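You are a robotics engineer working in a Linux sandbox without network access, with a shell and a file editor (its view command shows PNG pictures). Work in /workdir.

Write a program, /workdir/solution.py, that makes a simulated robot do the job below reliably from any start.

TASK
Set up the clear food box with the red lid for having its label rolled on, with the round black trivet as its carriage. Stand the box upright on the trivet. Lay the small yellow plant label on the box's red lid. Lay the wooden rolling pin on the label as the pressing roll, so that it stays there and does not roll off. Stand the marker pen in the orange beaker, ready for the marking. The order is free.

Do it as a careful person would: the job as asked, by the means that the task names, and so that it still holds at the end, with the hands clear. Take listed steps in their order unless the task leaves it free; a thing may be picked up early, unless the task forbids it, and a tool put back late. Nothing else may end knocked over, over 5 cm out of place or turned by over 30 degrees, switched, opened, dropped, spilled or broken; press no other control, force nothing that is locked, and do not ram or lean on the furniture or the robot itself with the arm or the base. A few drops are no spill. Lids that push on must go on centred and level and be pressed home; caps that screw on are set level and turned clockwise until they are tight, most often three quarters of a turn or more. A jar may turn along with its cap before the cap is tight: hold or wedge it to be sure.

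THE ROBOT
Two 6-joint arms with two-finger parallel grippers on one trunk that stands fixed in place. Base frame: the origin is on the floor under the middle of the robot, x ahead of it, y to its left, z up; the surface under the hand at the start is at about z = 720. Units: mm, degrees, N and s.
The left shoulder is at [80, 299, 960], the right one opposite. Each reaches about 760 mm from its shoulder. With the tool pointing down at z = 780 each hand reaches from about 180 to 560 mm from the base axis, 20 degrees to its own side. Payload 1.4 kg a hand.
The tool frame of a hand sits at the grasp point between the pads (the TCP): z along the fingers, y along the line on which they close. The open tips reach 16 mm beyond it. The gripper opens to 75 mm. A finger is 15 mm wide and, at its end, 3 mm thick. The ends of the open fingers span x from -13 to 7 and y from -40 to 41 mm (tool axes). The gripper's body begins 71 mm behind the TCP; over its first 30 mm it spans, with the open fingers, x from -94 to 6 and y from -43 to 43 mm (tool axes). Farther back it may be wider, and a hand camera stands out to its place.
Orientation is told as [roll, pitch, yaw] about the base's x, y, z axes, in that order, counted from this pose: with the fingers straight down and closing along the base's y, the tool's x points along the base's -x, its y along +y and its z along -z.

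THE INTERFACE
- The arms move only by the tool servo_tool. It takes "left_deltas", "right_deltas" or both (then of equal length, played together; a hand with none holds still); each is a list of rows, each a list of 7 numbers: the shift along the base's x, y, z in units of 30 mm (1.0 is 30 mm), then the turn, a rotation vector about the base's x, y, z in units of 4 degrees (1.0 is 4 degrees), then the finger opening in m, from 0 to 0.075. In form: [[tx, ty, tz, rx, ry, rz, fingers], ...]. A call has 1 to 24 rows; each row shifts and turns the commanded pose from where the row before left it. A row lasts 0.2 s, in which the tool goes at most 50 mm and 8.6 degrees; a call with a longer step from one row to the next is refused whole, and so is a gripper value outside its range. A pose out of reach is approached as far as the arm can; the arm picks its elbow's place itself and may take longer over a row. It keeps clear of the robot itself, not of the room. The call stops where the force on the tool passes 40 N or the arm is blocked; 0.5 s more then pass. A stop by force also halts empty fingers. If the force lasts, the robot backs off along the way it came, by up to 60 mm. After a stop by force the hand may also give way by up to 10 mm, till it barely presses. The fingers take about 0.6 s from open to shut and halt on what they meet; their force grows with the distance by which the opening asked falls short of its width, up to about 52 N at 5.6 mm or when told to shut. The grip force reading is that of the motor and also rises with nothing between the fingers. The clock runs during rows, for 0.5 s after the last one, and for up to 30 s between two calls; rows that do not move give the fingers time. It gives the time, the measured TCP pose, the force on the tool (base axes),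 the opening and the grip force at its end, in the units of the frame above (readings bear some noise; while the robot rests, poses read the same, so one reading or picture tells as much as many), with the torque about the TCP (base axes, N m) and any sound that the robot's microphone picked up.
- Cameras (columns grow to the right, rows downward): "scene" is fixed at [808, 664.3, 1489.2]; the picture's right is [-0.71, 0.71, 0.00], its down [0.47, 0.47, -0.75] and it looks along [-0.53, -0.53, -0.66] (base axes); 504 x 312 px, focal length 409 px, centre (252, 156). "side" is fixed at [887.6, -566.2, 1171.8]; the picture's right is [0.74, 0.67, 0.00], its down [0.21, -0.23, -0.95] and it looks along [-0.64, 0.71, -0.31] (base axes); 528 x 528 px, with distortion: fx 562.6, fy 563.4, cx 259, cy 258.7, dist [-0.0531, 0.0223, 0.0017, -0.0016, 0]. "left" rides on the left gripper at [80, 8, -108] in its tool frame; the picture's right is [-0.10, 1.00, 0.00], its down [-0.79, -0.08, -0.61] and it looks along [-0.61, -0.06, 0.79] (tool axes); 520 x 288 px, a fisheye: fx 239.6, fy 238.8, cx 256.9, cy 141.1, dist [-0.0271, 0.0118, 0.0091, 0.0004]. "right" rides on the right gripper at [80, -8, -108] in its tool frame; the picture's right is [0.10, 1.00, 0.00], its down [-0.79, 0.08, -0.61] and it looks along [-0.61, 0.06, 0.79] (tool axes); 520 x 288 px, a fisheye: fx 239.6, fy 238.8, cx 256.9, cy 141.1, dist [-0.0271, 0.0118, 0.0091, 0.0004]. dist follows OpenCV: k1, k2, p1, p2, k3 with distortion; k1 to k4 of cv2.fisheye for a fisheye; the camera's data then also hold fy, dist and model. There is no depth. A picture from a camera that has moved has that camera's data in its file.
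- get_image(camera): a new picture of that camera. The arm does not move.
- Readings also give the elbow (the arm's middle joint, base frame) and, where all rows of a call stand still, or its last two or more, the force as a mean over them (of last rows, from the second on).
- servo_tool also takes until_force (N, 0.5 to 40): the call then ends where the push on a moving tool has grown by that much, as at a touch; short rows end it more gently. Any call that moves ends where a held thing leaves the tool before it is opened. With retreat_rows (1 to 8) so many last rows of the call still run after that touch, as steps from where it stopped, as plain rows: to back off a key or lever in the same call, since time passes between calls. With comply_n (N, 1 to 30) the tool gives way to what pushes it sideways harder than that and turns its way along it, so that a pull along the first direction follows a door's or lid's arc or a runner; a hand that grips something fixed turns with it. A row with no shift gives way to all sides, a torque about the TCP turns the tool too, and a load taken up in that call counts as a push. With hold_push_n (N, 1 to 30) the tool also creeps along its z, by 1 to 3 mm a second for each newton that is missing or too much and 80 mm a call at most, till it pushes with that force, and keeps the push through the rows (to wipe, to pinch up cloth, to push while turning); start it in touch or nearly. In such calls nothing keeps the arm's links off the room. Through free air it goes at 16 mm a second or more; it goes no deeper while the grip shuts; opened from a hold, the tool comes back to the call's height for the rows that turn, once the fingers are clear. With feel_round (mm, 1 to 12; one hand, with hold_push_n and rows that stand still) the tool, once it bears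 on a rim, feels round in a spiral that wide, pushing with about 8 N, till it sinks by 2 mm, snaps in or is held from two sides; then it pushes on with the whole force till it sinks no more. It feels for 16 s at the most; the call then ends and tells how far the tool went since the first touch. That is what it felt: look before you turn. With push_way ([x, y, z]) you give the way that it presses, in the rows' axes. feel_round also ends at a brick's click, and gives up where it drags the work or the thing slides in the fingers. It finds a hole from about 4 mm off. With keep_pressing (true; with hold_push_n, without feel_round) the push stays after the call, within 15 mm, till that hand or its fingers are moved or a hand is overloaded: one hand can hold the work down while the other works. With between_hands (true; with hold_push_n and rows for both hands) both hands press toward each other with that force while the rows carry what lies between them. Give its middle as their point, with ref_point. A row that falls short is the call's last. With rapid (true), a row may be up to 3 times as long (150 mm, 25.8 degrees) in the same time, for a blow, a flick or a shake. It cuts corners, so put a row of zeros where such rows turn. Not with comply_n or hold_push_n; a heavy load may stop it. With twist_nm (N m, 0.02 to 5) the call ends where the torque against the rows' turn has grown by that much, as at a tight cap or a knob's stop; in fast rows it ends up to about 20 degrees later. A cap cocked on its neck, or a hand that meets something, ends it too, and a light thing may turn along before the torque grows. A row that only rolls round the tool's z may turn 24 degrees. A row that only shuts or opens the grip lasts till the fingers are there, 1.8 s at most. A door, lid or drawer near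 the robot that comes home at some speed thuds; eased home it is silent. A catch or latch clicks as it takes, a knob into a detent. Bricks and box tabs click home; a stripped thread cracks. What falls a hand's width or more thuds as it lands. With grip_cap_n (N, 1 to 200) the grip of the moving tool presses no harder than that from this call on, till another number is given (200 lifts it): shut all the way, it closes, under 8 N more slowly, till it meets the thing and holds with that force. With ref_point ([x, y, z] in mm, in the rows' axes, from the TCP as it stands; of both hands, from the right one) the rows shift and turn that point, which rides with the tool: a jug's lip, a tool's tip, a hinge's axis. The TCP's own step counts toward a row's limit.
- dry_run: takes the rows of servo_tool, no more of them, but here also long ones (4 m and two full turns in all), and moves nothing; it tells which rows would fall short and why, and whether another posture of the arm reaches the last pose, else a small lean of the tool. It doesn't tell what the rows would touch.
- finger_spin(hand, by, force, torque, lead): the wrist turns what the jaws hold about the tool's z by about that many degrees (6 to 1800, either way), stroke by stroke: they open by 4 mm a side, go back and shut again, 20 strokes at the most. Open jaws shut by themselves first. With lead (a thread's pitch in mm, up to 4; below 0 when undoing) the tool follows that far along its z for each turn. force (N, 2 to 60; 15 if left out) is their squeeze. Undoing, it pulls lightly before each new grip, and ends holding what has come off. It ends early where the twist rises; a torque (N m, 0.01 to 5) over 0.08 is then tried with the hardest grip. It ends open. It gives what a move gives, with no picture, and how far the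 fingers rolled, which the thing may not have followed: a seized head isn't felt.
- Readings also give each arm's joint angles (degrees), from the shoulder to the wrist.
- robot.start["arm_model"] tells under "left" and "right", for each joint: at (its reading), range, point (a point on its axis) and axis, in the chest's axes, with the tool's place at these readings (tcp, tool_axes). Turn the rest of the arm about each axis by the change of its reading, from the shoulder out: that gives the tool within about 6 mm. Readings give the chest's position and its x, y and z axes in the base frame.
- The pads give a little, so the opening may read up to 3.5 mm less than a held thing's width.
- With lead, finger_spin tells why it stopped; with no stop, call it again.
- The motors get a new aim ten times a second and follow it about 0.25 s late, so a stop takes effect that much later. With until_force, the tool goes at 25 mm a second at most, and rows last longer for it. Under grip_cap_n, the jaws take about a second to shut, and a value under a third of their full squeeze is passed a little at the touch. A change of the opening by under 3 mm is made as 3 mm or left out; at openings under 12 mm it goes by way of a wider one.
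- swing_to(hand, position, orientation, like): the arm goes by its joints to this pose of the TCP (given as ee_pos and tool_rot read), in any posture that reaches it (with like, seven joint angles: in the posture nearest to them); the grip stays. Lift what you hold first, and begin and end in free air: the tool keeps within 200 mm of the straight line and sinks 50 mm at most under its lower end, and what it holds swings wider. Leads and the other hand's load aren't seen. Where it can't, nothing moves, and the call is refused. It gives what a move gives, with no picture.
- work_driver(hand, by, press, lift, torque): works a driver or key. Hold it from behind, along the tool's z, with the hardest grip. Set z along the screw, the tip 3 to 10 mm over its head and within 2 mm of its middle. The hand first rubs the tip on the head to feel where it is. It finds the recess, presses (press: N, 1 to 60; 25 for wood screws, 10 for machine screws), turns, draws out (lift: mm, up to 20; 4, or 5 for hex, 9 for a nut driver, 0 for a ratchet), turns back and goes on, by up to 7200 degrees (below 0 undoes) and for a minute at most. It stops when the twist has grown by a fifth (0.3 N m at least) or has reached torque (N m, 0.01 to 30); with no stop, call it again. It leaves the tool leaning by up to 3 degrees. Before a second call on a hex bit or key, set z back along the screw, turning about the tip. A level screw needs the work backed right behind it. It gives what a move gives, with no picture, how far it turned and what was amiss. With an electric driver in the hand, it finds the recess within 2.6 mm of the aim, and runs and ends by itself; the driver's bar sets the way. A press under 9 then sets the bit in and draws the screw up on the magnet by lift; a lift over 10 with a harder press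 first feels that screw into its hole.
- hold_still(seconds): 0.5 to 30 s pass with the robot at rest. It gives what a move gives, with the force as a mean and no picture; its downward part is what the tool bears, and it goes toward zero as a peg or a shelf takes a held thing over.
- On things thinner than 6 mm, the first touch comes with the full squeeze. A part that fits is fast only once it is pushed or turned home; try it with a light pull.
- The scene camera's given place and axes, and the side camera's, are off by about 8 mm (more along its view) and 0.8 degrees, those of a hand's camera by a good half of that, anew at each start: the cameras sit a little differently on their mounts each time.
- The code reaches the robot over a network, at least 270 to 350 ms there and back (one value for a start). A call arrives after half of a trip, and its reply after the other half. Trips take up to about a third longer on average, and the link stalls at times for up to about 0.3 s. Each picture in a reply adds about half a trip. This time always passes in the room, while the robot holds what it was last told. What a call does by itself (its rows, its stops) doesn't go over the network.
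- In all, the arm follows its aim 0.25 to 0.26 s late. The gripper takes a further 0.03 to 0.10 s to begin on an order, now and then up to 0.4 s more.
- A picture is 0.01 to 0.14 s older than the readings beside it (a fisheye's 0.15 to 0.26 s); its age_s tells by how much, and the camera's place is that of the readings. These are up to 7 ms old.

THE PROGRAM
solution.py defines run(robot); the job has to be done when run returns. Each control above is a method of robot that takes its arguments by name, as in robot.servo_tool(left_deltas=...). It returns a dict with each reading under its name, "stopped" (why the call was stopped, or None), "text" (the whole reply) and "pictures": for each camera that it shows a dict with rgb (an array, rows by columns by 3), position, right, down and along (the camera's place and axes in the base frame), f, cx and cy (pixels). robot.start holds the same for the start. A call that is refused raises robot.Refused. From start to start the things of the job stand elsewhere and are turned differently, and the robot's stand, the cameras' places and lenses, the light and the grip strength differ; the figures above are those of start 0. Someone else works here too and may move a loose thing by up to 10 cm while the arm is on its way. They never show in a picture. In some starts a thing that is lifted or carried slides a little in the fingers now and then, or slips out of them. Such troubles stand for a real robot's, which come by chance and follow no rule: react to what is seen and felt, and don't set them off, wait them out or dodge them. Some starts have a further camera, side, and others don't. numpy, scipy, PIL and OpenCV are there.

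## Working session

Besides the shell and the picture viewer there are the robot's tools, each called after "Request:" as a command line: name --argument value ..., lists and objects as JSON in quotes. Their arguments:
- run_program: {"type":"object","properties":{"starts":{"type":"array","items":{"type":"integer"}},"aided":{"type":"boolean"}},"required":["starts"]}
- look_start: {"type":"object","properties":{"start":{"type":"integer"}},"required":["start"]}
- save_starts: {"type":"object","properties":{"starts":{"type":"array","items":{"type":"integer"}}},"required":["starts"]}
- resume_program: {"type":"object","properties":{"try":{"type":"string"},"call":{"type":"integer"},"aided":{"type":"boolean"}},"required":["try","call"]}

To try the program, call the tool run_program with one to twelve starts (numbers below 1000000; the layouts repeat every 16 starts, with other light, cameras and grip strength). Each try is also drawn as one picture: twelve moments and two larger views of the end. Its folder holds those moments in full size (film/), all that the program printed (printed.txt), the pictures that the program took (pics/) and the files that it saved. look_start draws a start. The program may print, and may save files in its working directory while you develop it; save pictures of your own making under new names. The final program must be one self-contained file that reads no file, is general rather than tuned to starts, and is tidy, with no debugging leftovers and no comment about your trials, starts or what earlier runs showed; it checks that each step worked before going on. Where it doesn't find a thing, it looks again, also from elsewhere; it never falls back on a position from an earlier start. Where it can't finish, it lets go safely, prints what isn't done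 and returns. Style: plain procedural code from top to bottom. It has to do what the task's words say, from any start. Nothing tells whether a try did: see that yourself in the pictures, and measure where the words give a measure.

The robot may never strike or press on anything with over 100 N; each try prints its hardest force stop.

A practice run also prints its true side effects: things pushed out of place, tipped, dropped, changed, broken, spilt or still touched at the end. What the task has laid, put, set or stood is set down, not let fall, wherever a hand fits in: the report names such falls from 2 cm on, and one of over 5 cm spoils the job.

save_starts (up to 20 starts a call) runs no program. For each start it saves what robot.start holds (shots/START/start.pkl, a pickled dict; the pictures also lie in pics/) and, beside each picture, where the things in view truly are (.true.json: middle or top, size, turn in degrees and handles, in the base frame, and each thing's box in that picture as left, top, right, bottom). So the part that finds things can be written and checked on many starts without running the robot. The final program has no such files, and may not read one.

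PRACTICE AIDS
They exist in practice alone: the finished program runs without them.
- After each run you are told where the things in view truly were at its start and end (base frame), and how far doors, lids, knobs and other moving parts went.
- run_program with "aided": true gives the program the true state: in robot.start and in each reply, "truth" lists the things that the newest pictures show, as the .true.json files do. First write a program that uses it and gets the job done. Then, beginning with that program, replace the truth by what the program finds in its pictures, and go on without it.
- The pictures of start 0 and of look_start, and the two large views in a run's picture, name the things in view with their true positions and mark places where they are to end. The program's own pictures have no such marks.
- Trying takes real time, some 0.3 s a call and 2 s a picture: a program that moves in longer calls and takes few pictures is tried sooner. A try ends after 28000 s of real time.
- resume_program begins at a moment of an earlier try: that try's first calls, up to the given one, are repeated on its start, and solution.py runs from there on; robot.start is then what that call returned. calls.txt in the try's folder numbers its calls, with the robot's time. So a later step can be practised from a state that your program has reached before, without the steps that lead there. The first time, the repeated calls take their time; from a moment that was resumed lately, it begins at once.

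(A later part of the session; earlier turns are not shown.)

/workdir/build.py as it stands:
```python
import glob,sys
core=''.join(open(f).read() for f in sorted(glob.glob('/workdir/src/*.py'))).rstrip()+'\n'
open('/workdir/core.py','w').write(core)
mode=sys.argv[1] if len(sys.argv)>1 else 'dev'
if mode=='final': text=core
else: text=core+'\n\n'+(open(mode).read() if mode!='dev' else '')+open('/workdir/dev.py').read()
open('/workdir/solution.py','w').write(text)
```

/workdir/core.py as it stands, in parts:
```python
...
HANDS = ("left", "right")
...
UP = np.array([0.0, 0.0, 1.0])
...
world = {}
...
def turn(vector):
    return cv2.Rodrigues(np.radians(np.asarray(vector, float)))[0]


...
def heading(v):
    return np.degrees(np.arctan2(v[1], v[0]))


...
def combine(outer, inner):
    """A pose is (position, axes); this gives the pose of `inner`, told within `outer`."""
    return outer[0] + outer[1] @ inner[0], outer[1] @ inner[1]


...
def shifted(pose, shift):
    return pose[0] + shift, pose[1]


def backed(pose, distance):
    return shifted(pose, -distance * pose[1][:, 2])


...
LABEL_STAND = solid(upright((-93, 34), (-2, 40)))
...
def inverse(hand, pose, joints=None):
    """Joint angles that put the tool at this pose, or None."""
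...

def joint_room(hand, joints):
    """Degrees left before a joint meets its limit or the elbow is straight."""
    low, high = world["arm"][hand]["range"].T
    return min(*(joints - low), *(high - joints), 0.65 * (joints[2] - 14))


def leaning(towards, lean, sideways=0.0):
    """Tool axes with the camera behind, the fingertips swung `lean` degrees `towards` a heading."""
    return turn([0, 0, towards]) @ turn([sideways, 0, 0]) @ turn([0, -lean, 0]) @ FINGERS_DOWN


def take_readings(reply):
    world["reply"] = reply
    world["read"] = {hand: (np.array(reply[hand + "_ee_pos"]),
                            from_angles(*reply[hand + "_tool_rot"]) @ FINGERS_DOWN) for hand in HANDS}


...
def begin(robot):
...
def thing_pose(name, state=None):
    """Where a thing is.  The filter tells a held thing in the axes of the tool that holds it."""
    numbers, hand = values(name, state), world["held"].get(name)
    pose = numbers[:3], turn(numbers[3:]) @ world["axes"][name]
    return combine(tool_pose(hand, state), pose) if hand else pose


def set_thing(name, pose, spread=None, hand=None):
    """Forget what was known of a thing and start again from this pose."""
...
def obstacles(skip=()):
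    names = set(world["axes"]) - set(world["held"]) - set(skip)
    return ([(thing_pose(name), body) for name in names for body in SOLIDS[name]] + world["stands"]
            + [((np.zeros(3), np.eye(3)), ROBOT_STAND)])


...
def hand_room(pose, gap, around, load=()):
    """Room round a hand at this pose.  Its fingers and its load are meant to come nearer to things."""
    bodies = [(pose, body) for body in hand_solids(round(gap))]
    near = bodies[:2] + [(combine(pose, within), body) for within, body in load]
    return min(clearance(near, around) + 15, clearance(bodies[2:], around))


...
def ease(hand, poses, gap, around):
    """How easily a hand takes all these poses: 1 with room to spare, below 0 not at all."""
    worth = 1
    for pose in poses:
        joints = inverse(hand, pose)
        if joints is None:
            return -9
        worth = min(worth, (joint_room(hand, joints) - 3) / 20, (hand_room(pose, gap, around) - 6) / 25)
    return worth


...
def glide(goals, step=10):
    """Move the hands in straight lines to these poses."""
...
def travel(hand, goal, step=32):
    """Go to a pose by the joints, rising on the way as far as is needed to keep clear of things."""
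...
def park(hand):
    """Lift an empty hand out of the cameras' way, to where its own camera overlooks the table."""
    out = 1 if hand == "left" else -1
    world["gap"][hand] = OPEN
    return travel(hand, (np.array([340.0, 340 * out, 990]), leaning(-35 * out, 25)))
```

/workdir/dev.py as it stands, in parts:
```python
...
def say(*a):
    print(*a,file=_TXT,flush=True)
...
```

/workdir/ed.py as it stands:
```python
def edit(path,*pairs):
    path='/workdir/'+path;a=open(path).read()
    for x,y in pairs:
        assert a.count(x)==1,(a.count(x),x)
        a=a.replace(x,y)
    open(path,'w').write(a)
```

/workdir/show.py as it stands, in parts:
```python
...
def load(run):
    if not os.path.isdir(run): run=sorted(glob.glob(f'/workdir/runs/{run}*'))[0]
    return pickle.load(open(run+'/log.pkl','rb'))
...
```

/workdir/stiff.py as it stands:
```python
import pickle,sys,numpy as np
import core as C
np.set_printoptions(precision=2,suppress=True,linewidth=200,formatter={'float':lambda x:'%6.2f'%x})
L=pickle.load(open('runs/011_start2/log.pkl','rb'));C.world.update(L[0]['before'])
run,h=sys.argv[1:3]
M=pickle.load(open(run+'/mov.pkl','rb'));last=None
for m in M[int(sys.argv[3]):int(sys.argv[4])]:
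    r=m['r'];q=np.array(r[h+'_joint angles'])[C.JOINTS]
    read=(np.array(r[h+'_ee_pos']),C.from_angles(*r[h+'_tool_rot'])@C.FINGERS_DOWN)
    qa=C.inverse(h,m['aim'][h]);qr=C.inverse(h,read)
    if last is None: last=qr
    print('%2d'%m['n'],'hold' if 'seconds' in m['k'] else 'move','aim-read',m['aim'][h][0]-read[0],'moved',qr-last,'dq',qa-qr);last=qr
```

```bash
cd /workdir && for s in 2 11; do python3 stiff.py runs/014_start$s left 3 20;python3 stiff.py runs/014_start$s right 22 40; tail -14 runs/014_start$s/dev.txt | cut -c1-250; done
```

```text
 4 move aim-read [  1.12  -0.33   2.28] moved [  0.00   0.00   0.00   0.00   0.00   0.00] dq [ -0.02  -0.04  -0.43   0.27  -0.27  -0.20]
 5 move aim-read [  1.42  -0.03   4.58] moved [  0.07  -0.05  -1.77   2.06   0.05   0.08] dq [ -0.09  -0.23  -0.75   0.53  -0.32  -0.28]
 6 move aim-read [  0.42  -0.63   3.98] moved [ -0.07   0.04  -2.45   2.40   0.01   0.03] dq [ -0.02  -0.41  -0.45   0.43  -0.33  -0.31]
 7 move aim-read [ -0.08  -1.13   4.18] moved [ -0.08   0.05  -2.27   2.25  -0.02  -0.08] dq [  0.06  -0.52  -0.40   0.46  -0.30  -0.22]
 8 move aim-read [  0.32  -0.73   4.68] moved [  0.07   0.01  -2.19   2.31   0.02   0.02] dq [ -0.01  -0.50  -0.50   0.42  -0.33  -0.25]
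 9 move aim-read [ -0.48  -0.53  -0.22] moved [  0.06  -0.09   1.29  -1.48  -0.01   0.06] dq [ -0.07  -0.44   0.51  -0.37  -0.32  -0.31]
10 move aim-read [  0.62  -0.53   0.38] moved [ -0.05  -0.04   2.42  -2.21  -0.01  -0.10] dq [ -0.02  -0.34   0.31  -0.44  -0.30  -0.21]
11 move aim-read [  0.12   0.17  -0.62] moved [  0.16  -0.05   2.15  -2.41   0.02   0.15] dq [ -0.18  -0.14   0.31  -0.32  -0.32  -0.36]
12 move aim-read [ -0.48  -1.13  -2.82] moved [ -0.22   0.06   1.78  -2.15   0.00  -0.10] dq [  0.04   0.04   0.61  -0.49  -0.32  -0.26]
13 move aim-read [ -0.68  -1.33  -3.22] moved [ -0.04   0.22   2.04  -2.39  -0.01   0.01] dq [  0.08   0.15   0.58  -0.44  -0.31  -0.27]
14 move aim-read [  0.62  -0.63   2.18] moved [  0.07   0.09  -1.25   1.77  -0.02  -0.04] dq [  0.00  -0.27  -0.18   0.13  -0.29  -0.23]
15 move aim-read [  0.12  -0.83   2.98] moved [ -0.05  -0.07  -2.05   2.18  -0.06   0.02] dq [  0.06  -0.44  -0.21   0.27  -0.24  -0.25]
16 move aim-read [  0.52  -0.83   4.08] moved [ -0.00  -0.00  -2.08   2.34   0.03   0.01] dq [  0.06  -0.59  -0.28   0.22  -0.27  -0.26]
17 move aim-read [ -0.08  -0.43   3.78] moved [  0.15  -0.05  -2.29   2.25   0.09   0.07] dq [ -0.09  -0.60  -0.21   0.25  -0.35  -0.33]
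18 move aim-read [  0.52  -0.23   5.28] moved [ -0.03  -0.08  -1.87   2.03  -0.08  -0.05] dq [ -0.06  -0.50  -0.64   0.49  -0.27  -0.28]
19 move aim-read [  0.38  -0.55   0.85] moved [  0.17   0.09  -2.04   1.47   0.03   0.04] dq [  0.27   0.58  -0.81   0.77   0.24   0.03]
20 move aim-read [  0.28  -0.55   0.65] moved [  0.00   0.02  -0.07   0.04   0.00   0.00] dq [  0.26   0.56  -0.75   0.73   0.24   0.02]
23 move aim-read [ -3.05  -0.39 -14.03] moved [  0.00   0.00   0.00   0.00   0.00   0.00] dq [ -0.14   2.38   0.41  -2.42   0.23   0.17]
24 move aim-read [ -2.95  -0.19 -21.23] moved [ -0.04   0.43  -0.47   0.45   0.02   0.06] dq [ -0.10   3.40   0.85  -4.29   0.21   0.11]
25 move aim-read [ -3.45   0.11 -28.53] moved [ -0.00   0.50  -0.63   0.55   0.02  -0.10] dq [ -0.10   4.38   1.40  -6.23   0.19   0.20]
26 move aim-read [ -3.45   0.21 -35.83] moved [  0.04   0.48  -0.58   0.57   0.14   0.14] dq [ -0.14   5.40   1.83  -8.16   0.05   0.06]
27 move aim-read [ -3.55   0.71 -42.63] moved [ -0.02   0.53  -0.51   0.37   0.12  -0.02] dq [ -0.12   6.40   2.12  -9.83  -0.07   0.07]
28 move aim-read [ -1.65   0.11 -47.73] moved [  0.13   0.94  -0.56   0.58   0.28   0.24] dq [ -0.25   7.00   2.42 -11.69  -0.35  -0.16]
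29 move aim-read [ -1.55   0.01 -54.43] moved [  0.08   0.57  -0.53   0.45   0.14   0.09] dq [ -0.33   7.99   2.63 -13.38  -0.49  -0.25]
30 move aim-read [  0.00   0.00   0.00] moved [  0.21  -0.75  -0.36   3.24   0.20   0.16] dq [  0.00   0.00   0.00   0.00   0.00   0.00]
31 move aim-read [ -4.00   0.80  12.40] moved [  0.05  -7.68  -1.33   7.97  -0.01   0.13] dq [ -0.05  -1.55  -0.67   3.26   0.01  -0.13]
#21 t=39 step<_run_code  11 r [ 339.1 -401.   739.6] F[-0.3 -0.1  1.6] gap 0.0 g45  
#22 t=40 step<_run_code  3 r [ 339.1 -400.6  734.3] F[-2.1  0.6  4.8] gap 0.0 g45  
#23 t=42 step<_run_code  3 r [ 339.2 -400.6  733.6] F[-3.7  1.3  9.7] gap 0.0 g46  
#24 t=43 step<_run_code  3 r [ 339.1 -400.8  732.8] F[-2.7  1.1 15.6] gap 0.0 g46  
#25 t=44 step<_run_code  3 r [ 339.6 -401.1  732.1] F[-2.2  1.3 20.2] gap 0.0 g46  
#26 t=46 step<_run_code  3 r [ 339.6 -401.2  731.4] F[-2.5  1.1 25.8] gap 0.0 g45  
#27 t=47 step<_run_code  3 r [ 339.7 -401.7  730.2] F[-1.6  0.9 31.7] gap 0.0 g45  
#28 t=49 step<_run_code  3 r [ 337.8 -401.1  727.3] F[-1.8  1.6 34.1] gap 0.0 g45  
#29 t=50 step<_run_code  3 r [ 337.7 -401.   726. ] F[-1.5  2.8 38.2] gap 0.0 g45  
#30 t=51 step<_run_code  3 r [ 330.6 -398.2  733.7] F[-2.7  0.7  4.3] gap 0.0 g0 STOP stopped in row 2 (right hand): the force on the tool passed its limit at 41 N (the readings are from after the stop); the commanded pose is now the measured one 
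      text: ['stops so far: 1, the hardest at 41 N']
#31 t=54 step<_run_code  11 r [ 334.6 -399.   781.3] F[-0.5  0.  -1.4] gap 0.0 g0  
      text: ['stops so far: 1, the hardest at 41 N']
cpu 0.392250391
 4 move aim-read [  2.82   0.07   2.59] moved [  0.00   0.00   0.00   0.00   0.00   0.00] dq [  0.03   0.24  -0.72   0.13  -0.12   0.08]
 5 move aim-read [  2.62  -0.63   3.29] moved [ -0.08   0.02  -2.19   2.39   0.08  -0.05] dq [  0.11  -0.02  -0.62   0.07  -0.20   0.13]
 6 move aim-read [  1.82  -0.73   3.49] moved [  0.02   0.01  -2.24   2.23   0.01   0.02] dq [  0.09  -0.17  -0.53   0.14  -0.21   0.11]
 7 move aim-read [  2.12  -0.63   4.69] moved [  0.02  -0.04  -1.99   2.14   0.04   0.07] dq [  0.07  -0.19  -0.76   0.28  -0.24   0.04]
 8 move aim-read [  0.52  -0.33   3.69] moved [  0.11  -0.04  -2.39   2.01  -0.03   0.05] dq [ -0.04  -0.12  -0.67   0.54  -0.21  -0.02]
 9 move aim-read [ -0.88  -1.33  -2.31] moved [ -0.11   0.02   0.95  -1.30   0.03   0.00] dq [  0.08  -0.17   0.68  -0.43  -0.25  -0.02]
10 move aim-read [ -0.18  -0.93  -1.31] moved [  0.06   0.00   2.47  -2.34   0.02   0.01] dq [  0.02  -0.11   0.43  -0.36  -0.27  -0.03]
11 move aim-read [ -0.58  -0.23  -2.11] moved [  0.14  -0.06   2.20  -2.42  -0.02   0.04] dq [ -0.12   0.10   0.37  -0.25  -0.25  -0.07]
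12 move aim-read [  0.12  -0.23  -2.11] moved [ -0.04   0.09   2.20  -2.25  -0.04  -0.14] dq [ -0.08   0.25   0.25  -0.32  -0.20   0.08]
13 move aim-read [ -0.28  -0.43  -3.71] moved [ -0.05  -0.01   2.02  -2.40  -0.05  -0.01] dq [ -0.03   0.59   0.25  -0.26  -0.15   0.08]
14 move aim-read [  1.62  -0.43   1.49] moved [ -0.09  -0.03  -1.19   1.82   0.00  -0.00] dq [  0.06   0.29  -0.58   0.26  -0.15   0.09]
15 move aim-read [  0.62  -0.73   2.39] moved [ -0.01   0.00  -2.08   2.09  -0.00  -0.01] dq [  0.07   0.05  -0.57   0.50  -0.15   0.10]
16 move aim-read [  0.72  -0.43   3.09] moved [  0.08   0.04  -2.20   2.40   0.06   0.09] dq [ -0.01  -0.14  -0.52   0.39  -0.20   0.02]
17 move aim-read [  0.82  -0.33   4.19] moved [  0.02   0.02  -2.07   2.19   0.01  -0.02] dq [ -0.03  -0.22  -0.67   0.48  -0.21   0.04]
18 move aim-read [  0.52   0.67   3.99] moved [  0.22   0.01  -2.32   2.27   0.04   0.12] dq [ -0.25  -0.20  -0.65   0.48  -0.25  -0.08]
19 move aim-read [  0.90   1.48   1.11] moved [ -0.24   0.76  -1.91   1.74   0.30   0.51] dq [ -0.22   0.50  -0.74   0.46   0.11   0.31]
20 move aim-read [  0.80   1.48   1.01] moved [  0.00   0.02  -0.04   0.02   0.00   0.00] dq [ -0.23   0.48  -0.70   0.44   0.11   0.31]
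23 move aim-read [ -2.64   0.83 -15.62] moved [  0.00   0.00   0.00   0.00   0.00   0.00] dq [  0.09   2.47   0.73  -3.10   0.25   0.34]
24 move aim-read [ -2.64   1.03 -23.42] moved [ -0.00   0.26  -0.36   0.39   0.09   0.10] dq [  0.10   3.67   1.06  -4.91   0.16   0.24]
25 move aim-read [ -2.84   0.83 -31.12] moved [  0.02   0.30  -0.41   0.43  -0.01   0.13] dq [  0.07   4.85   1.38  -6.72   0.17   0.12]
26 move aim-read [ -2.94   1.03 -38.82] moved [  0.02   0.36  -0.50   0.52   0.11   0.12] dq [  0.05   5.99   1.72  -8.58   0.06  -0.00]
27 move aim-read [ -1.24   0.23 -44.02] moved [  0.06   0.98  -0.66   0.70   0.09   0.27] dq [ -0.01   6.54   2.17 -10.60  -0.03  -0.27]
28 move aim-read [  0.00   0.00   0.00] moved [ -0.02  -0.26  -0.60   2.49  -0.26   0.30] dq [  0.00   0.00   0.00   0.00   0.00   0.00]
29 move aim-read [ -0.30  -0.10   9.40] moved [  0.02  -8.18  -1.28   9.05  -0.02   0.02] dq [ -0.02  -1.00  -0.95   2.36   0.02  -0.02]
#19 t=32 travel<park  2 l [339.3 341.2 991.8] F[-2.4 -1.4 -2.5] gap 74.8 g0  
#20 t=35 travel  12 r [ 339.7 -399.6  798.9] F[0.6 0.2 1.3] gap 0.0 g42  
#21 t=38 step<_run_code  11 r [ 338.8 -401.5  738.6] F[-0.3  0.8  2.3] gap 0.0 g42  
#22 t=39 step<_run_code  3 r [ 338.6 -402.   735.3] F[-3.7  0.8  7.1] gap 0.0 g42  
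#23 t=41 step<_run_code  3 r [ 338.9 -401.7  735. ] F[-4.   1.  13.3] gap 0.0 g42  
#24 t=42 step<_run_code  3 r [ 338.9 -401.9  734.8] F[-3.5  1.9 18. ] gap 0.0 g42  
#25 t=43 step<_run_code  3 r [ 339.1 -401.7  734.5] F[-2.4  0.6 24.3] gap 0.0 g42  
#26 t=45 step<_run_code  3 r [ 339.2 -401.9  734.2] F[-3.7  1.3 29.4] gap 0.0 g42  
#27 t=46 step<_run_code  3 r [ 337.5 -401.1  731.4] F[-2.4  1.2 33.4] gap 0.0 g42  
#28 t=48 step<_run_code  3 r [ 333.1 -398.8  736.1] F[-1.8  0.   2.5] gap 0.0 g0 STOP stopped in row 3 (right hand): the force on the tool passed its limit at 41 N (the readings are from after the stop); the commanded pose is now the measured one 
      text: ['stops so far: 1, the hardest at 41 N']
#29 t=51 step<_run_code  11 r [ 333.4 -398.7  786.7] F[-1.  -0.1 -1.6] gap 0.0 g0  
      text: ['stops so far: 1, the hardest at 41 N']
cpu 0.399522069
```

```bash
cd /workdir && cat > x_fric.py <<'E'
def run(robot):
    begin(robot)
    for hand in HANDS: park(hand)
    world["gap"]["left"]=0
    say(travel("left",(np.array([430.,-150,900]),leaning(0,30,-24))))
    say(glide({"left":(np.array([460.,-205,835]),leaning(0,30,-24))}))
    def step(v,rows=2,h="left"):
        r=[[*(np.array(v)/30/rows),0,0,0,0.0]]*rows+[[0,0,0,0,0,0,0.0]]
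        take_readings(robot.servo_tool(**{h+"_deltas":r}))
        return world["reply"]["stopped"]
    for k in range(4): step(-10*UP)
    for k in range(6): step(10*UP)
    for k in range(6): step(-10*UP)
E
python3 build.py x_fric.py
```

```text
(no output)
```

Request:
run_program --starts '[2,11]' --aided true

```text
start 2: the program ran to its end; ended at 42 s after 21 calls; force stops 0; side effects: food box/cap is still touched; picture: runs/015_start2/film.png
truly, at the start (base frame, mm): food box middle [490.0, -192.0, 750.0], turned -90.0 degrees; trivet middle [500.0, -12.0, 729.0], turned -90.0 degrees; plant label middle [600.0, 148.0, 813.0], turned -90.0 degrees; lid middle [490.0, -192.0, 779.0], turned -90.0 degrees; rolling pin middle [350.0, -2.0, 748.0], turned -90.0 degrees; marker pen middle [477.0, 216.0, 729.0], turned -138.0 degrees; orange beaker middle [514.0, 380.0, 778.0], turned -119.0 degrees; tumbler middle [600.0, 148.0, 766.0], turned -90.0 degrees
truly, at the end (base frame, mm): food box middle [491.0, -194.0, 750.0], turned -90.0 degrees; trivet middle [500.0, -12.0, 729.0], turned -90.0 degrees; plant label middle [600.0, 148.0, 813.0], turned -90.0 degrees; lid middle [491.0, -194.0, 779.0], turned -90.0 degrees; rolling pin middle [350.0, -2.0, 748.0], turned -90.0 degrees; marker pen middle [477.0, 216.0, 729.0], turned -138.0 degrees; orange beaker middle [514.0, 380.0, 778.0], turned -119.0 degrees; hand scoop middle [715.0, -187.0, 741.0], turned -4.0 degrees; measuring jug middle [700.0, -353.0, 792.0], turned -110.0 degrees; kitchen scale tare button middle [714.0, -57.0, 739.0], slid to -0.0 (shut 0.0, open 2.0); tumbler middle [600.0, 148.0, 766.0], turned -90.0 degrees; kitchen scale middle [800.0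, -2.0, 729.0], turned -90.0 degrees
truly, parts that move: kitchen scale tare button slides from 0 (shut) to 2 (open) mm: -0 at the start, -0 to -0 on the way, -0 at the end

start 11: the program ran to its end; ended at 42 s after 21 calls; force stops 0; side effects: none; picture: runs/015_start11/film.png
truly, at the start (base frame, mm): food box middle [473.0, -290.0, 750.0], turned -90.0 degrees; trivet middle [483.0, -110.0, 729.0], turned -90.0 degrees; plant label middle [583.0, 50.0, 813.0], turned -90.0 degrees; lid middle [473.0, -290.0, 779.0], turned -90.0 degrees; rolling pin middle [333.0, -100.0, 748.0], turned -90.0 degrees; marker pen middle [407.0, 88.0, 729.0], turned -111.0 degrees; orange beaker middle [438.0, 268.0, 778.0], turned -154.0 degrees
truly, at the end (base frame, mm): food box middle [473.0, -290.0, 750.0], turned -90.0 degrees; trivet middle [532.0, -100.0, 729.0], turned -91.0 degrees; plant label middle [583.0, 50.0, 813.0], turned -90.0 degrees; lid middle [473.0, -290.0, 779.0], turned -90.0 degrees; rolling pin middle [333.0, -100.0, 748.0], turned -90.0 degrees; marker pen middle [407.0, 88.0, 729.0], turned -111.0 degrees; orange beaker middle [438.0, 268.0, 778.0], turned -154.0 degrees; kitchen scale tare button middle [697.0, -155.0, 739.0], slid to -0.0 (shut 0.0, open 2.0); hand scoop middle [698.0, -285.0, 741.0], turned -4.0 degrees; tumbler middle [583.0, 50.0, 766.0], turned -90.0 degrees; measuring jug middle [683.0, -450.0, 792.0], turned -110.0 degrees; kitchen scale middle [783.0, -100.0, 729.0], turned -90.0 degrees
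truly, parts that move: kitchen scale tare button slides from 0 (shut) to 2 (open) mm: -0 at the start, -0 to -0 on the way, -0 at the end
```

```bash
cd /workdir && for s in 2 11; do python3 stiff.py runs/015_start$s left 3 30; cat runs/015_start$s/dev.txt | cut -c1-250|head -14; done
```

```text
 4 move aim-read [  0.36  -1.94  -4.18] moved [  0.00   0.00   0.00   0.00   0.00   0.00] dq [  0.20   0.71  -0.36  -0.21   0.41   0.29]
 5 move aim-read [ -1.70   0.30  -6.09] moved [  1.33  23.34 -28.59   5.42   0.82   0.87] dq [  0.19   1.39  -1.86   1.55   0.41   0.52]
 6 move aim-read [ -1.00  -0.40  -8.59] moved [  0.01   0.09   1.42  -1.31  -0.01   0.01] dq [  0.18   1.60  -1.61   0.89   0.42   0.51]
 7 move aim-read [ -1.60   0.30  -9.59] moved [ -0.01   0.70   0.71  -1.48  -0.00   0.06] dq [  0.19   1.36  -0.96   0.54   0.42   0.45]
 8 move aim-read [ -1.50   0.60 -10.39] moved [  0.03   0.57   0.97  -1.53   0.02   0.02] dq [  0.16   1.38  -0.81   0.37   0.41   0.43]
 9 move aim-read [ -3.70   3.40 -19.39] moved [  0.01   0.32   0.05  -1.26   0.01  -0.02] dq [  0.15   1.76   0.02   0.05   0.40   0.44]
10 move aim-read [ -2.90   2.50 -10.29] moved [  0.02  -0.17  -0.01   0.47   0.05   0.03] dq [  0.14   1.23  -0.86   1.17   0.35   0.41]
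11 move aim-read [ -0.90   0.20  -0.39] moved [ -0.01  -0.14  -0.15   1.11  -0.07   0.00] dq [  0.14   0.78  -1.82   1.76   0.41   0.41]
12 move aim-read [ -0.00  -1.00   2.71] moved [  0.02   0.00  -1.90   2.54   0.10  -0.02] dq [  0.12   0.33  -1.28   1.04   0.31   0.43]
13 move aim-read [  0.70  -1.50   5.71] moved [  0.01  -0.09  -1.57   2.00  -0.02   0.08] dq [  0.11   0.11  -1.38   1.01   0.33   0.36]
14 move aim-read [  0.30  -0.90   5.01] moved [ -0.00  -0.27  -1.80   1.85  -0.05  -0.08] dq [  0.11   0.26  -1.61   1.32   0.38   0.44]
15 move aim-read [ -1.00   0.30  -1.19] moved [  0.00  -0.30  -2.79   2.49   0.10   0.08] dq [  0.11   0.73  -1.44   1.28   0.28   0.36]
16 move aim-read [ -0.70   0.30  -4.79] moved [  0.02   0.29   0.78  -0.86  -0.00   0.02] dq [  0.09   0.27   0.40  -0.31   0.28   0.34]
17 move aim-read [  0.50  -0.90   1.71] moved [ -0.00   0.08   3.40  -3.08  -0.09  -0.09] dq [  0.10   0.31  -0.96   0.61   0.37   0.43]
18 move aim-read [  0.30   0.30  -3.69] moved [  0.05   0.26   0.64  -1.10   0.03   0.25] dq [  0.04   0.35   0.06  -0.26   0.34   0.18]
19 move aim-read [ -1.50   1.60 -10.59] moved [ -0.07   0.19   0.62  -1.37  -0.07  -0.00] dq [  0.11   0.62   0.82  -0.71   0.40   0.18]
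20 move aim-read [ -0.70   1.80  -9.49] moved [  0.09   0.86   0.67  -1.24   0.10   0.09] dq [  0.03   0.35   1.26  -1.18   0.31   0.10]
21 move aim-read [ -4.00   5.10 -19.69] moved [ -0.04   0.08   0.45  -1.84   0.02  -0.06] dq [  0.06   0.97   1.69  -0.93   0.29   0.15]
#1 t=4 travel<park  14 l [339.1 339.7 990.5] F[ 2.  -0.4  1.5] gap 74.9 g0  
#2 t=7 travel<park  12 r [ 339.7 -339.8  989.9] F[ 3.3 -1.8  2.3] gap 74.9 g0  
#3 t=12 travel  24 l [464.5 -37.9 925.3] F[-6.3  5.1 -2.9] gap 0.0 g45  
#4 t=15 travel  10 l [ 431.1 -151.1  902.2] F[-4.7  6.1 -1. ] gap 0.0 g45  
True
#5 t=19 glide  15 l [ 460.2 -205.3  835.6] F[-6.1  7.  -0.2] gap 0.0 g45  
True
#6 t=21 step<_run_code  3 l [ 459.5 -204.6  828.1] F[ 1.4 -0.1  1.1] gap 0.0 g45  
#7 t=22 step<_run_code  3 l [ 460.1 -205.3  819.1] F[ 1.1 -0.6  1.1] gap 0.0 g45  
#8 t=24 step<_run_code  3 l [ 460.  -205.6  809.9] F[0.9 0.7 1. ] gap 0.0 g45  
#9 t=25 step<_run_code  3 l [ 462.2 -208.4  808.9] F[-3.5  4.2  4.4] gap 0.0 g45  
#10 t=26 step<_run_code  3 l [ 461.4 -207.5  809.8] F[-0.7  1.7  0.1] gap 0.0 g45  
#11 t=28 step<_run_code  3 l [ 459.4 -205.2  809.9] F[-3.5  5.8  0.4] gap 0.0 g45  
#12 t=29 step<_run_code  3 l [ 458.5 -204.   816.8] F[ 6.5 -6.6 -0.5] gap 0.0 g45  
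 4 move aim-read [  1.40  -2.45  -4.11] moved [  0.00   0.00   0.00   0.00   0.00   0.00] dq [  0.02   1.03  -0.93   0.09  -0.06   0.36]
 5 move aim-read [ -0.51   0.14  -6.86] moved [  1.29  24.12 -30.31   6.54   0.70   1.17] dq [  0.02   1.55  -1.91   1.20   0.02   0.28]
 6 move aim-read [ -0.31   0.44 -10.96] moved [  0.04   0.20   0.94  -1.14   0.02   0.03] dq [ -0.01   1.61  -1.10   0.32  -0.00   0.25]
 7 move aim-read [ -0.41   0.54  -8.96] moved [ -0.01   0.88   0.88  -1.56  -0.02  -0.00] dq [ -0.01   1.15  -0.55   0.03   0.02   0.25]
 8 move aim-read [ -1.01   0.74  -8.06] moved [ -0.04   1.03   0.37  -1.28  -0.04   0.03] dq [  0.03   0.69   0.24  -0.42   0.06   0.22]
 9 move aim-read [ -2.31   1.34  -9.76] moved [ -0.06   0.79   0.42  -1.42  -0.02  -0.05] dq [  0.09   0.58   0.73  -0.60   0.08   0.27]
10 move aim-read [  0.29  -1.36   3.04] moved [  0.03  -0.15   0.50   0.55   0.02   0.04] dq [  0.06   0.05  -0.69   0.45   0.06   0.23]
11 move aim-read [  0.39  -0.76   3.64] moved [  0.03  -0.36  -1.42   1.77  -0.04  -0.06] dq [  0.03  -0.15  -0.42   0.40   0.10   0.28]
12 move aim-read [  1.99  -2.56  11.34] moved [  0.03   0.05  -1.00   1.73   0.09   0.05] dq [ -0.00  -0.63  -0.85   0.52   0.01   0.23]
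13 move aim-read [  0.79  -0.96   6.94] moved [ -0.00  -0.39  -2.26   2.16  -0.03  -0.01] dq [ -0.00  -0.50  -0.35   0.38   0.04   0.24]
14 move aim-read [  1.39  -2.86   9.54] moved [ -0.08  -0.35  -1.17   1.92  -0.08  -0.07] dq [  0.08  -0.20  -1.34   0.67   0.12   0.31]
15 move aim-read [ -0.21  -0.56   0.24] moved [  0.02  -0.34  -3.25   2.63   0.01   0.07] dq [  0.06   0.43  -0.95   0.62   0.10   0.24]
16 move aim-read [ -0.01  -0.46  -3.56] moved [  0.02  -0.02   1.42  -1.34   0.01  -0.05] dq [  0.04   0.16   0.49  -0.62   0.09   0.29]
17 move aim-read [ -1.11   1.04  -6.76] moved [  0.01   0.49   0.71  -1.47   0.02   0.08] dq [  0.03  -0.27   1.94  -1.36   0.07   0.21]
18 move aim-read [ -0.31   1.14  -5.46] moved [  0.05   0.33   1.81  -1.94  -0.04  -0.04] dq [ -0.02  -0.34   1.88  -1.44   0.11   0.25]
19 move aim-read [  0.19   0.54  -2.56] moved [  0.02   0.16   2.58  -2.65   0.07   0.03] dq [ -0.04  -0.07   0.73  -0.64   0.04   0.22]
20 move aim-read [  1.09  -1.46   0.84] moved [ -0.04   0.15   2.62  -2.49   0.02  -0.02] dq [  0.00   0.34  -0.73   0.13   0.03   0.24]
21 move aim-read [ -0.91   2.34 -10.86] moved [  0.07   0.20  -0.27  -0.97  -0.01   0.09] dq [ -0.06   0.83   0.46  -0.50   0.04   0.15]
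#1 t=3 travel<park  13 l [339.  340.1 990.5] F[ 2.5 -0.4  0.6] gap 75.0 g0  
#2 t=6 travel<park  12 r [ 339.8 -340.1  990.5] F[ 0.2 -1.8  0.2] gap 75.0 g0  
#3 t=12 travel  24 l [465.4 -38.7 925.8] F[-7.9  6.9 -2.5] gap 0.0 g44  
#4 t=15 travel  10 l [ 430.  -150.8  902.1] F[-4.   5.6 -1.3] gap 0.0 g43  
True
#5 t=19 glide  15 l [ 459.8 -206.2  836.2] F[-7.5  8.2  0.8] gap 0.0 g43  
True
#6 t=20 step<_run_code  3 l [ 459.6 -206.5  830.3] F[0.  0.9 1.5] gap 0.0 g43  
#7 t=22 step<_run_code  3 l [ 459.7 -206.6  818.3] F[-0.3  0.   1.3] gap 0.0 g43  
#8 t=23 step<_run_code  3 l [ 460.3 -206.8  807.4] F[-2.6  3.8  0.7] gap 0.0 g43  
#9 t=24 step<_run_code  3 l [ 461.6 -207.4  799.1] F[ 1.  -0.8  2.6] gap 0.0 g43  
#10 t=26 step<_run_code  3 l [ 459.  -204.7  796.3] F[-0.4  0.3 -0.7] gap 0.0 g43  
#11 t=27 step<_run_code  3 l [ 458.9 -205.3  805.7] F[-3.8  3.8  0.3] gap 0.0 g43  
#12 t=29 step<_run_code  3 l [ 457.3 -203.5  808. ] F[-0.1  1.6 -2.1] gap 0.0 g44  
```

```bash
cd /workdir && python3 - <<'E'
from ed import edit
edit('src/b_arm.py',('''def joint_room(hand, joints):
    """Degrees left before a joint meets its limit or the elbow is straight."""
    low, high = world["arm"][hand]["range"].T
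    return min(*(joints - low), *(high - joints), 0.65 * (joints[2] - 14))
''','''def comfort(hand, joints):
    """1 or more with a well bent elbow and no joint near its limit, below 0 at the end of the arm's reach."""
    low, high = world["arm"][hand]["range"].T
    return min((min(*(joints - low), *(high - joints)) - 3) / 15, (joints[2] - 18) / 42)
'''))
edit('src/f_move.py',("worth = min(worth, (joint_room(hand, joints) - 3) / 20, (hand_room(pose, gap, around) - 6) / 25)",
"worth = min(worth, comfort(hand, joints), (hand_room(pose, gap, around) - 4) / 18)"))
E
cat t_scene.py | head -30; cat > t_plan.py <<'E'
import pickle,sys,time,json,glob,numpy as np,itertools
import core as C
from core import *
np.set_printoptions(precision=1,suppress=True,linewidth=200)
NAMES={'lid':'box','trivet':'trivet','orange beaker':'beaker','plant label':'label','marker pen':'pen','rolling pin':'pin'}
class R: pass
def setup(s):
    r=R();r.start=pickle.load(open(f'shots/{s}/start.pkl','rb'));begin(r)
    for f in glob.glob(f'shots/{s}/pics/*.true.json'):
        for t in json.load(open(f))['things']:
            if t['name'] in NAMES and (t['name']!='lid' or abs(t['size'][0]-170)<3):
                set_thing(NAMES[t['name']],(np.array(t['centre']),turn([0,0,t['yaw']+(90 if t['name']=='plant label' else 0)])))
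    world['stands'].append((thing_pose('label'),LABEL_STAND))
if __name__=='__main__':
  for s in range(16):
    setup(s);box=thing_pose('box');goal=(thing_pose('trivet')[0]+68.5*UP,box[1]);around=obstacles(['box'])
    print(s,box[0],thing_pose('pen')[0],round(heading(thing_pose('pen')[1][:,0])),thing_pose('beaker')[0])
    for hand,out in (('left',1),('right',-1)):
        end=np.sign(box[1][1,0])*out;line=''
        for t,l,w in ((90,15,24),(90,30,24),(60,40,18),(45,45,10),(30,50,0),(45,55,0),(0,50,0)):
            axes=leaning((180 if end>0 else 0)+out*t,l,-out*w);h=(np.array([end*88.5,0,-7])-axes@[-9,0,10],axes)
            poses=[backed(combine(p,h),b) for p,b in ((box,0),(box,100),(shifted(box,40*UP),0),(shifted(goal,22*UP),0),(goal,0),(goal,70))]
            e=ease(hand,poses,0,around);q=inverse(hand,poses[2])
            line+=' %5.2f/%2.0f/%2.0f'%(e,q[2] if q is not None else 0,min(hand_room(p,0,around) for p in poses))
        print('   ',hand[0],line)
E
python3 build.py final; python3 t_plan.py
```

```text
import sys,json,glob,time,pickle,types,os
os.environ['OMP_NUM_THREADS']='1';os.environ['OPENBLAS_NUM_THREADS']='1'
from core import *
cv2.setNumThreads(1)
NAMES={'lid':'box','trivet':'trivet','orange beaker':'beaker','plant label':'label','marker pen':'pen','rolling pin':'pin'}
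def truths(L): return {NAMES[t['name']]:(np.array(t['centre']),turn([0,0,t['yaw']+(90 if t['name']=='plant label' else 0)])) for t in L if t['name'] in NAMES and (t['name']!='lid' or abs(t['size'][0]-170)<3)}
def start_truth(s): return truths([t for f in glob.glob(f'shots/{s}/pics/*.true.json') for t in json.load(open(f))['things']])
def one(s):
    d=pickle.load(open(f'shots/{s}/start.pkl','rb'));T=start_truth(s);out=[]
    for cam in ('scene',):
        begin(types.SimpleNamespace(start=d));v=make_view(cam,d['pictures'][cam]);v['clear']=clear_pixels(v);line=f'{s:2d} {cam} '
        for n in PARTS:
            t=time.time();C=candidates(v,n,TABLE+HEIGHT[n],(200,-480),(800,600));R=[]
            for fit,p,A in C:
                set_thing(n,(p,A));st,_,sh=fit_edges(v,[n],world['state']);p,A=thing_pose(n,st)
                good=np.linalg.norm(p-T[n][0])<60 and (n not in('pen','label') or A[:,0]@T[n][1][:,0]>.9)
                R.append((good,fit,sh[n][0]*min(1,sh[n][1]/.7)))
            g=max([r[1:] for r in R if r[0]],default=(0,0),key=lambda r:r[1]);b=max([r[1:] for r in R if not r[0]],default=(0,0),key=lambda r:r[1])
            line+=f'{n} {g[1]*100:2.0f} ({b[1]*100:2.0f}){"!" if g[1]<b[1]+.15 else " "} '
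        out.append(line)
    return '\n'.join(out)
if __name__=='__main__':
    from multiprocessing import Pool
    for l in Pool(2).imap(one,range(int(sys.argv[1]),int(sys.argv[2]))): print(l,flush=True)
0 [ 440. -119.  779.] [425. 305. 729.] 90 [422. 479. 778.]
    l   1.00/91/25  0.89/107/20  0.59/110/15  0.57/112/14  0.76/115/18 -0.52/123/-5  0.58/98/14
    r   1.00/112/40  1.00/130/40  1.00/129/40  1.00/129/40  1.00/130/36  1.00/143/23  0.23/102/36
1 [ 490. -222.  779.] [361. 196. 729.] 59 [527. 321. 778.]
    l   0.47/38/17  1.00/67/22 -0.06/73/ 3 -0.72/76/-9 -1.16/81/-17 -2.10/90/-34 -0.09/59/ 2
    r   1.00/92/40  1.00/113/40  1.00/108/34  1.00/108/32  1.00/107/36  0.49/124/13 -9.00/70/36
2 [ 490. -192.  779.] [477. 216. 729.] -138 [514. 380. 778.]
    l   0.83/53/25  0.87/77/20  0.12/82/ 6  0.00/84/ 4  0.65/89/16 -1.16/97/-17  0.58/67/14
    r   1.00/94/40  1.00/115/38  1.00/111/40  1.00/111/40  1.00/111/36  0.83/127/19 -9.00/76/36
3 [ 440. -252.  779.] [356. 202. 729.] -6 [466. 344. 778.]
    l   0.79/51/25  0.91/73/20  0.51/79/13  0.37/82/11  0.76/87/18 -0.81/94/-11  0.58/71/14
    r   1.00/104/40  1.00/123/40  1.00/117/39  1.00/116/39  1.00/115/36  0.91/131/20 -9.00/ 0/36
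4 [ 490. -207.  779.] [439. 241. 729.] 105 [508. 392. 778.]
    l   0.67/46/25  0.87/72/20  0.12/78/ 6  0.00/80/ 4  0.65/85/16 -1.16/94/-17  0.58/63/14
    r   1.00/93/40  1.00/114/38  1.00/110/40  1.00/109/40  1.00/109/36  0.83/125/19 -9.00/73/36
5 [ 490. -260.  779.] [453. 126. 729.] -123 [575. 210. 778.]
    l  -9.00/ 0/25  0.81/52/20  0.12/60/ 6  0.00/64/ 4  0.65/70/16 -1.16/79/-17  0.33/44/10
    r   1.00/87/40  1.00/109/38  1.00/103/40  1.00/102/40  1.00/101/36  0.83/118/19 -9.00/ 0/36
6 [ 440. -150.  779.] [398. 256. 729.] 51 [413. 402. 778.]
    l   1.00/84/25  0.85/100/19  0.34/104/10  0.31/106/10  0.76/110/18 -0.77/117/-10  0.57/93/14
    r   1.00/111/40  1.00/130/39  1.00/127/40  1.00/128/40  1.00/128/36  0.77/142/18 -0.17/99/36
7 [ 530. -240.  779.] [476. 182. 729.] 71 [635. 212. 778.]
    l  -9.00/ 0/25  0.55/41/26  0.78/51/21  0.88/55/21  0.76/62/18 -0.29/74/-1 -9.00/ 0/14
    r   1.00/75/40  1.00/100/40  1.00/94/40  1.00/94/40  1.00/93/36  1.00/111/23 -9.00/44/36
8 [ 490. -176.  779.] [455. 304. 729.] -116 [638. 279. 778.]
    l   0.97/59/25  0.87/81/20  0.12/85/ 6  0.00/88/ 4  0.65/92/16 -1.16/101/-17  0.58/71/14
    r   1.00/95/40  1.00/116/38  1.00/112/40  1.00/112/40  1.00/113/36  0.83/128/19 -9.00/78/36
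9 [ 440. -147.  779.] [431. 263. 729.] 82 [457. 422. 778.]
    l   1.00/85/30  0.87/101/20  0.37/105/11  0.25/107/ 8  0.76/110/18 -0.84/118/-11  0.42/94/12
    r   1.00/112/40  1.00/130/40  1.00/128/40  1.00/128/40  1.00/128/36  1.00/142/23 -0.13/99/36
10 [ 540. -169.  779.] [495. 215. 729.] -70 [628. 312. 778.]
    l   0.15/25/34  1.00/66/23  0.78/70/18  0.74/73/17  0.76/78/18 -0.42/89/-4  0.67/46/18
    r   1.00/77/40  1.00/102/40  1.00/98/36  1.00/98/36  1.00/99/36  0.87/115/20 -9.00/56/36
11 [ 473. -290.  779.] [407.  88. 729.] -111 [438. 268. 778.]
    l  -9.00/ 0/25  0.59/43/20  0.12/54/ 6  0.00/58/ 4  0.65/66/16 -1.16/74/-17  0.52/40/14
    r   1.00/89/40  1.00/110/38  1.00/103/40  1.00/102/40  0.92/100/36  0.83/117/19 -9.00/ 0/36
12 [ 440. -138.  779.] [423. 258. 729.] -13 [450. 366. 778.]
    l   1.00/87/25  0.87/103/20  0.12/106/ 6  0.00/108/ 4  0.65/112/16 -1.16/119/-17 -1.05/95/-15
    r   1.00/112/40  1.00/130/38  1.00/128/40  1.00/128/40  1.00/129/36  0.83/142/19 -0.02/100/36
13 [ 540. -186.  779.] [521. 251. 729.] -149 [673. 272. 778.]
    l  -9.00/ 0/25  1.00/60/23  0.64/65/16  0.66/68/16  0.76/74/18 -0.45/85/-4  0.52/40/14
    r   1.00/76/40  1.00/101/40  1.00/97/40  1.00/97/40  1.00/97/36  1.00/114/23 -9.00/52/36
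14 [ 440. -148.  779.] [312. 235. 729.] 146 [447. 361. 778.]
    l   1.00/84/25  1.00/101/23 -0.25/105/-0 -0.43/106/-4 -0.14/110/ 2 -1.80/117/-28 -0.96/93/-13
    r   1.00/112/40  1.00/130/39  0.92/128/21  0.73/128/17  0.93/128/21 -0.64/142/-8 -0.15/99/36
15 [ 540. -177.  779.] [519. 210. 729.] 64 [676. 283. 778.]
    l  -9.00/ 0/25  1.00/63/23  0.81/68/19  0.76/71/18  0.76/76/18 -0.42/87/-3  0.58/44/14
    r   1.00/77/40  1.00/101/40  1.00/98/40  1.00/98/40  1.00/98/36  1.00/115/23 -9.00/54/36
```

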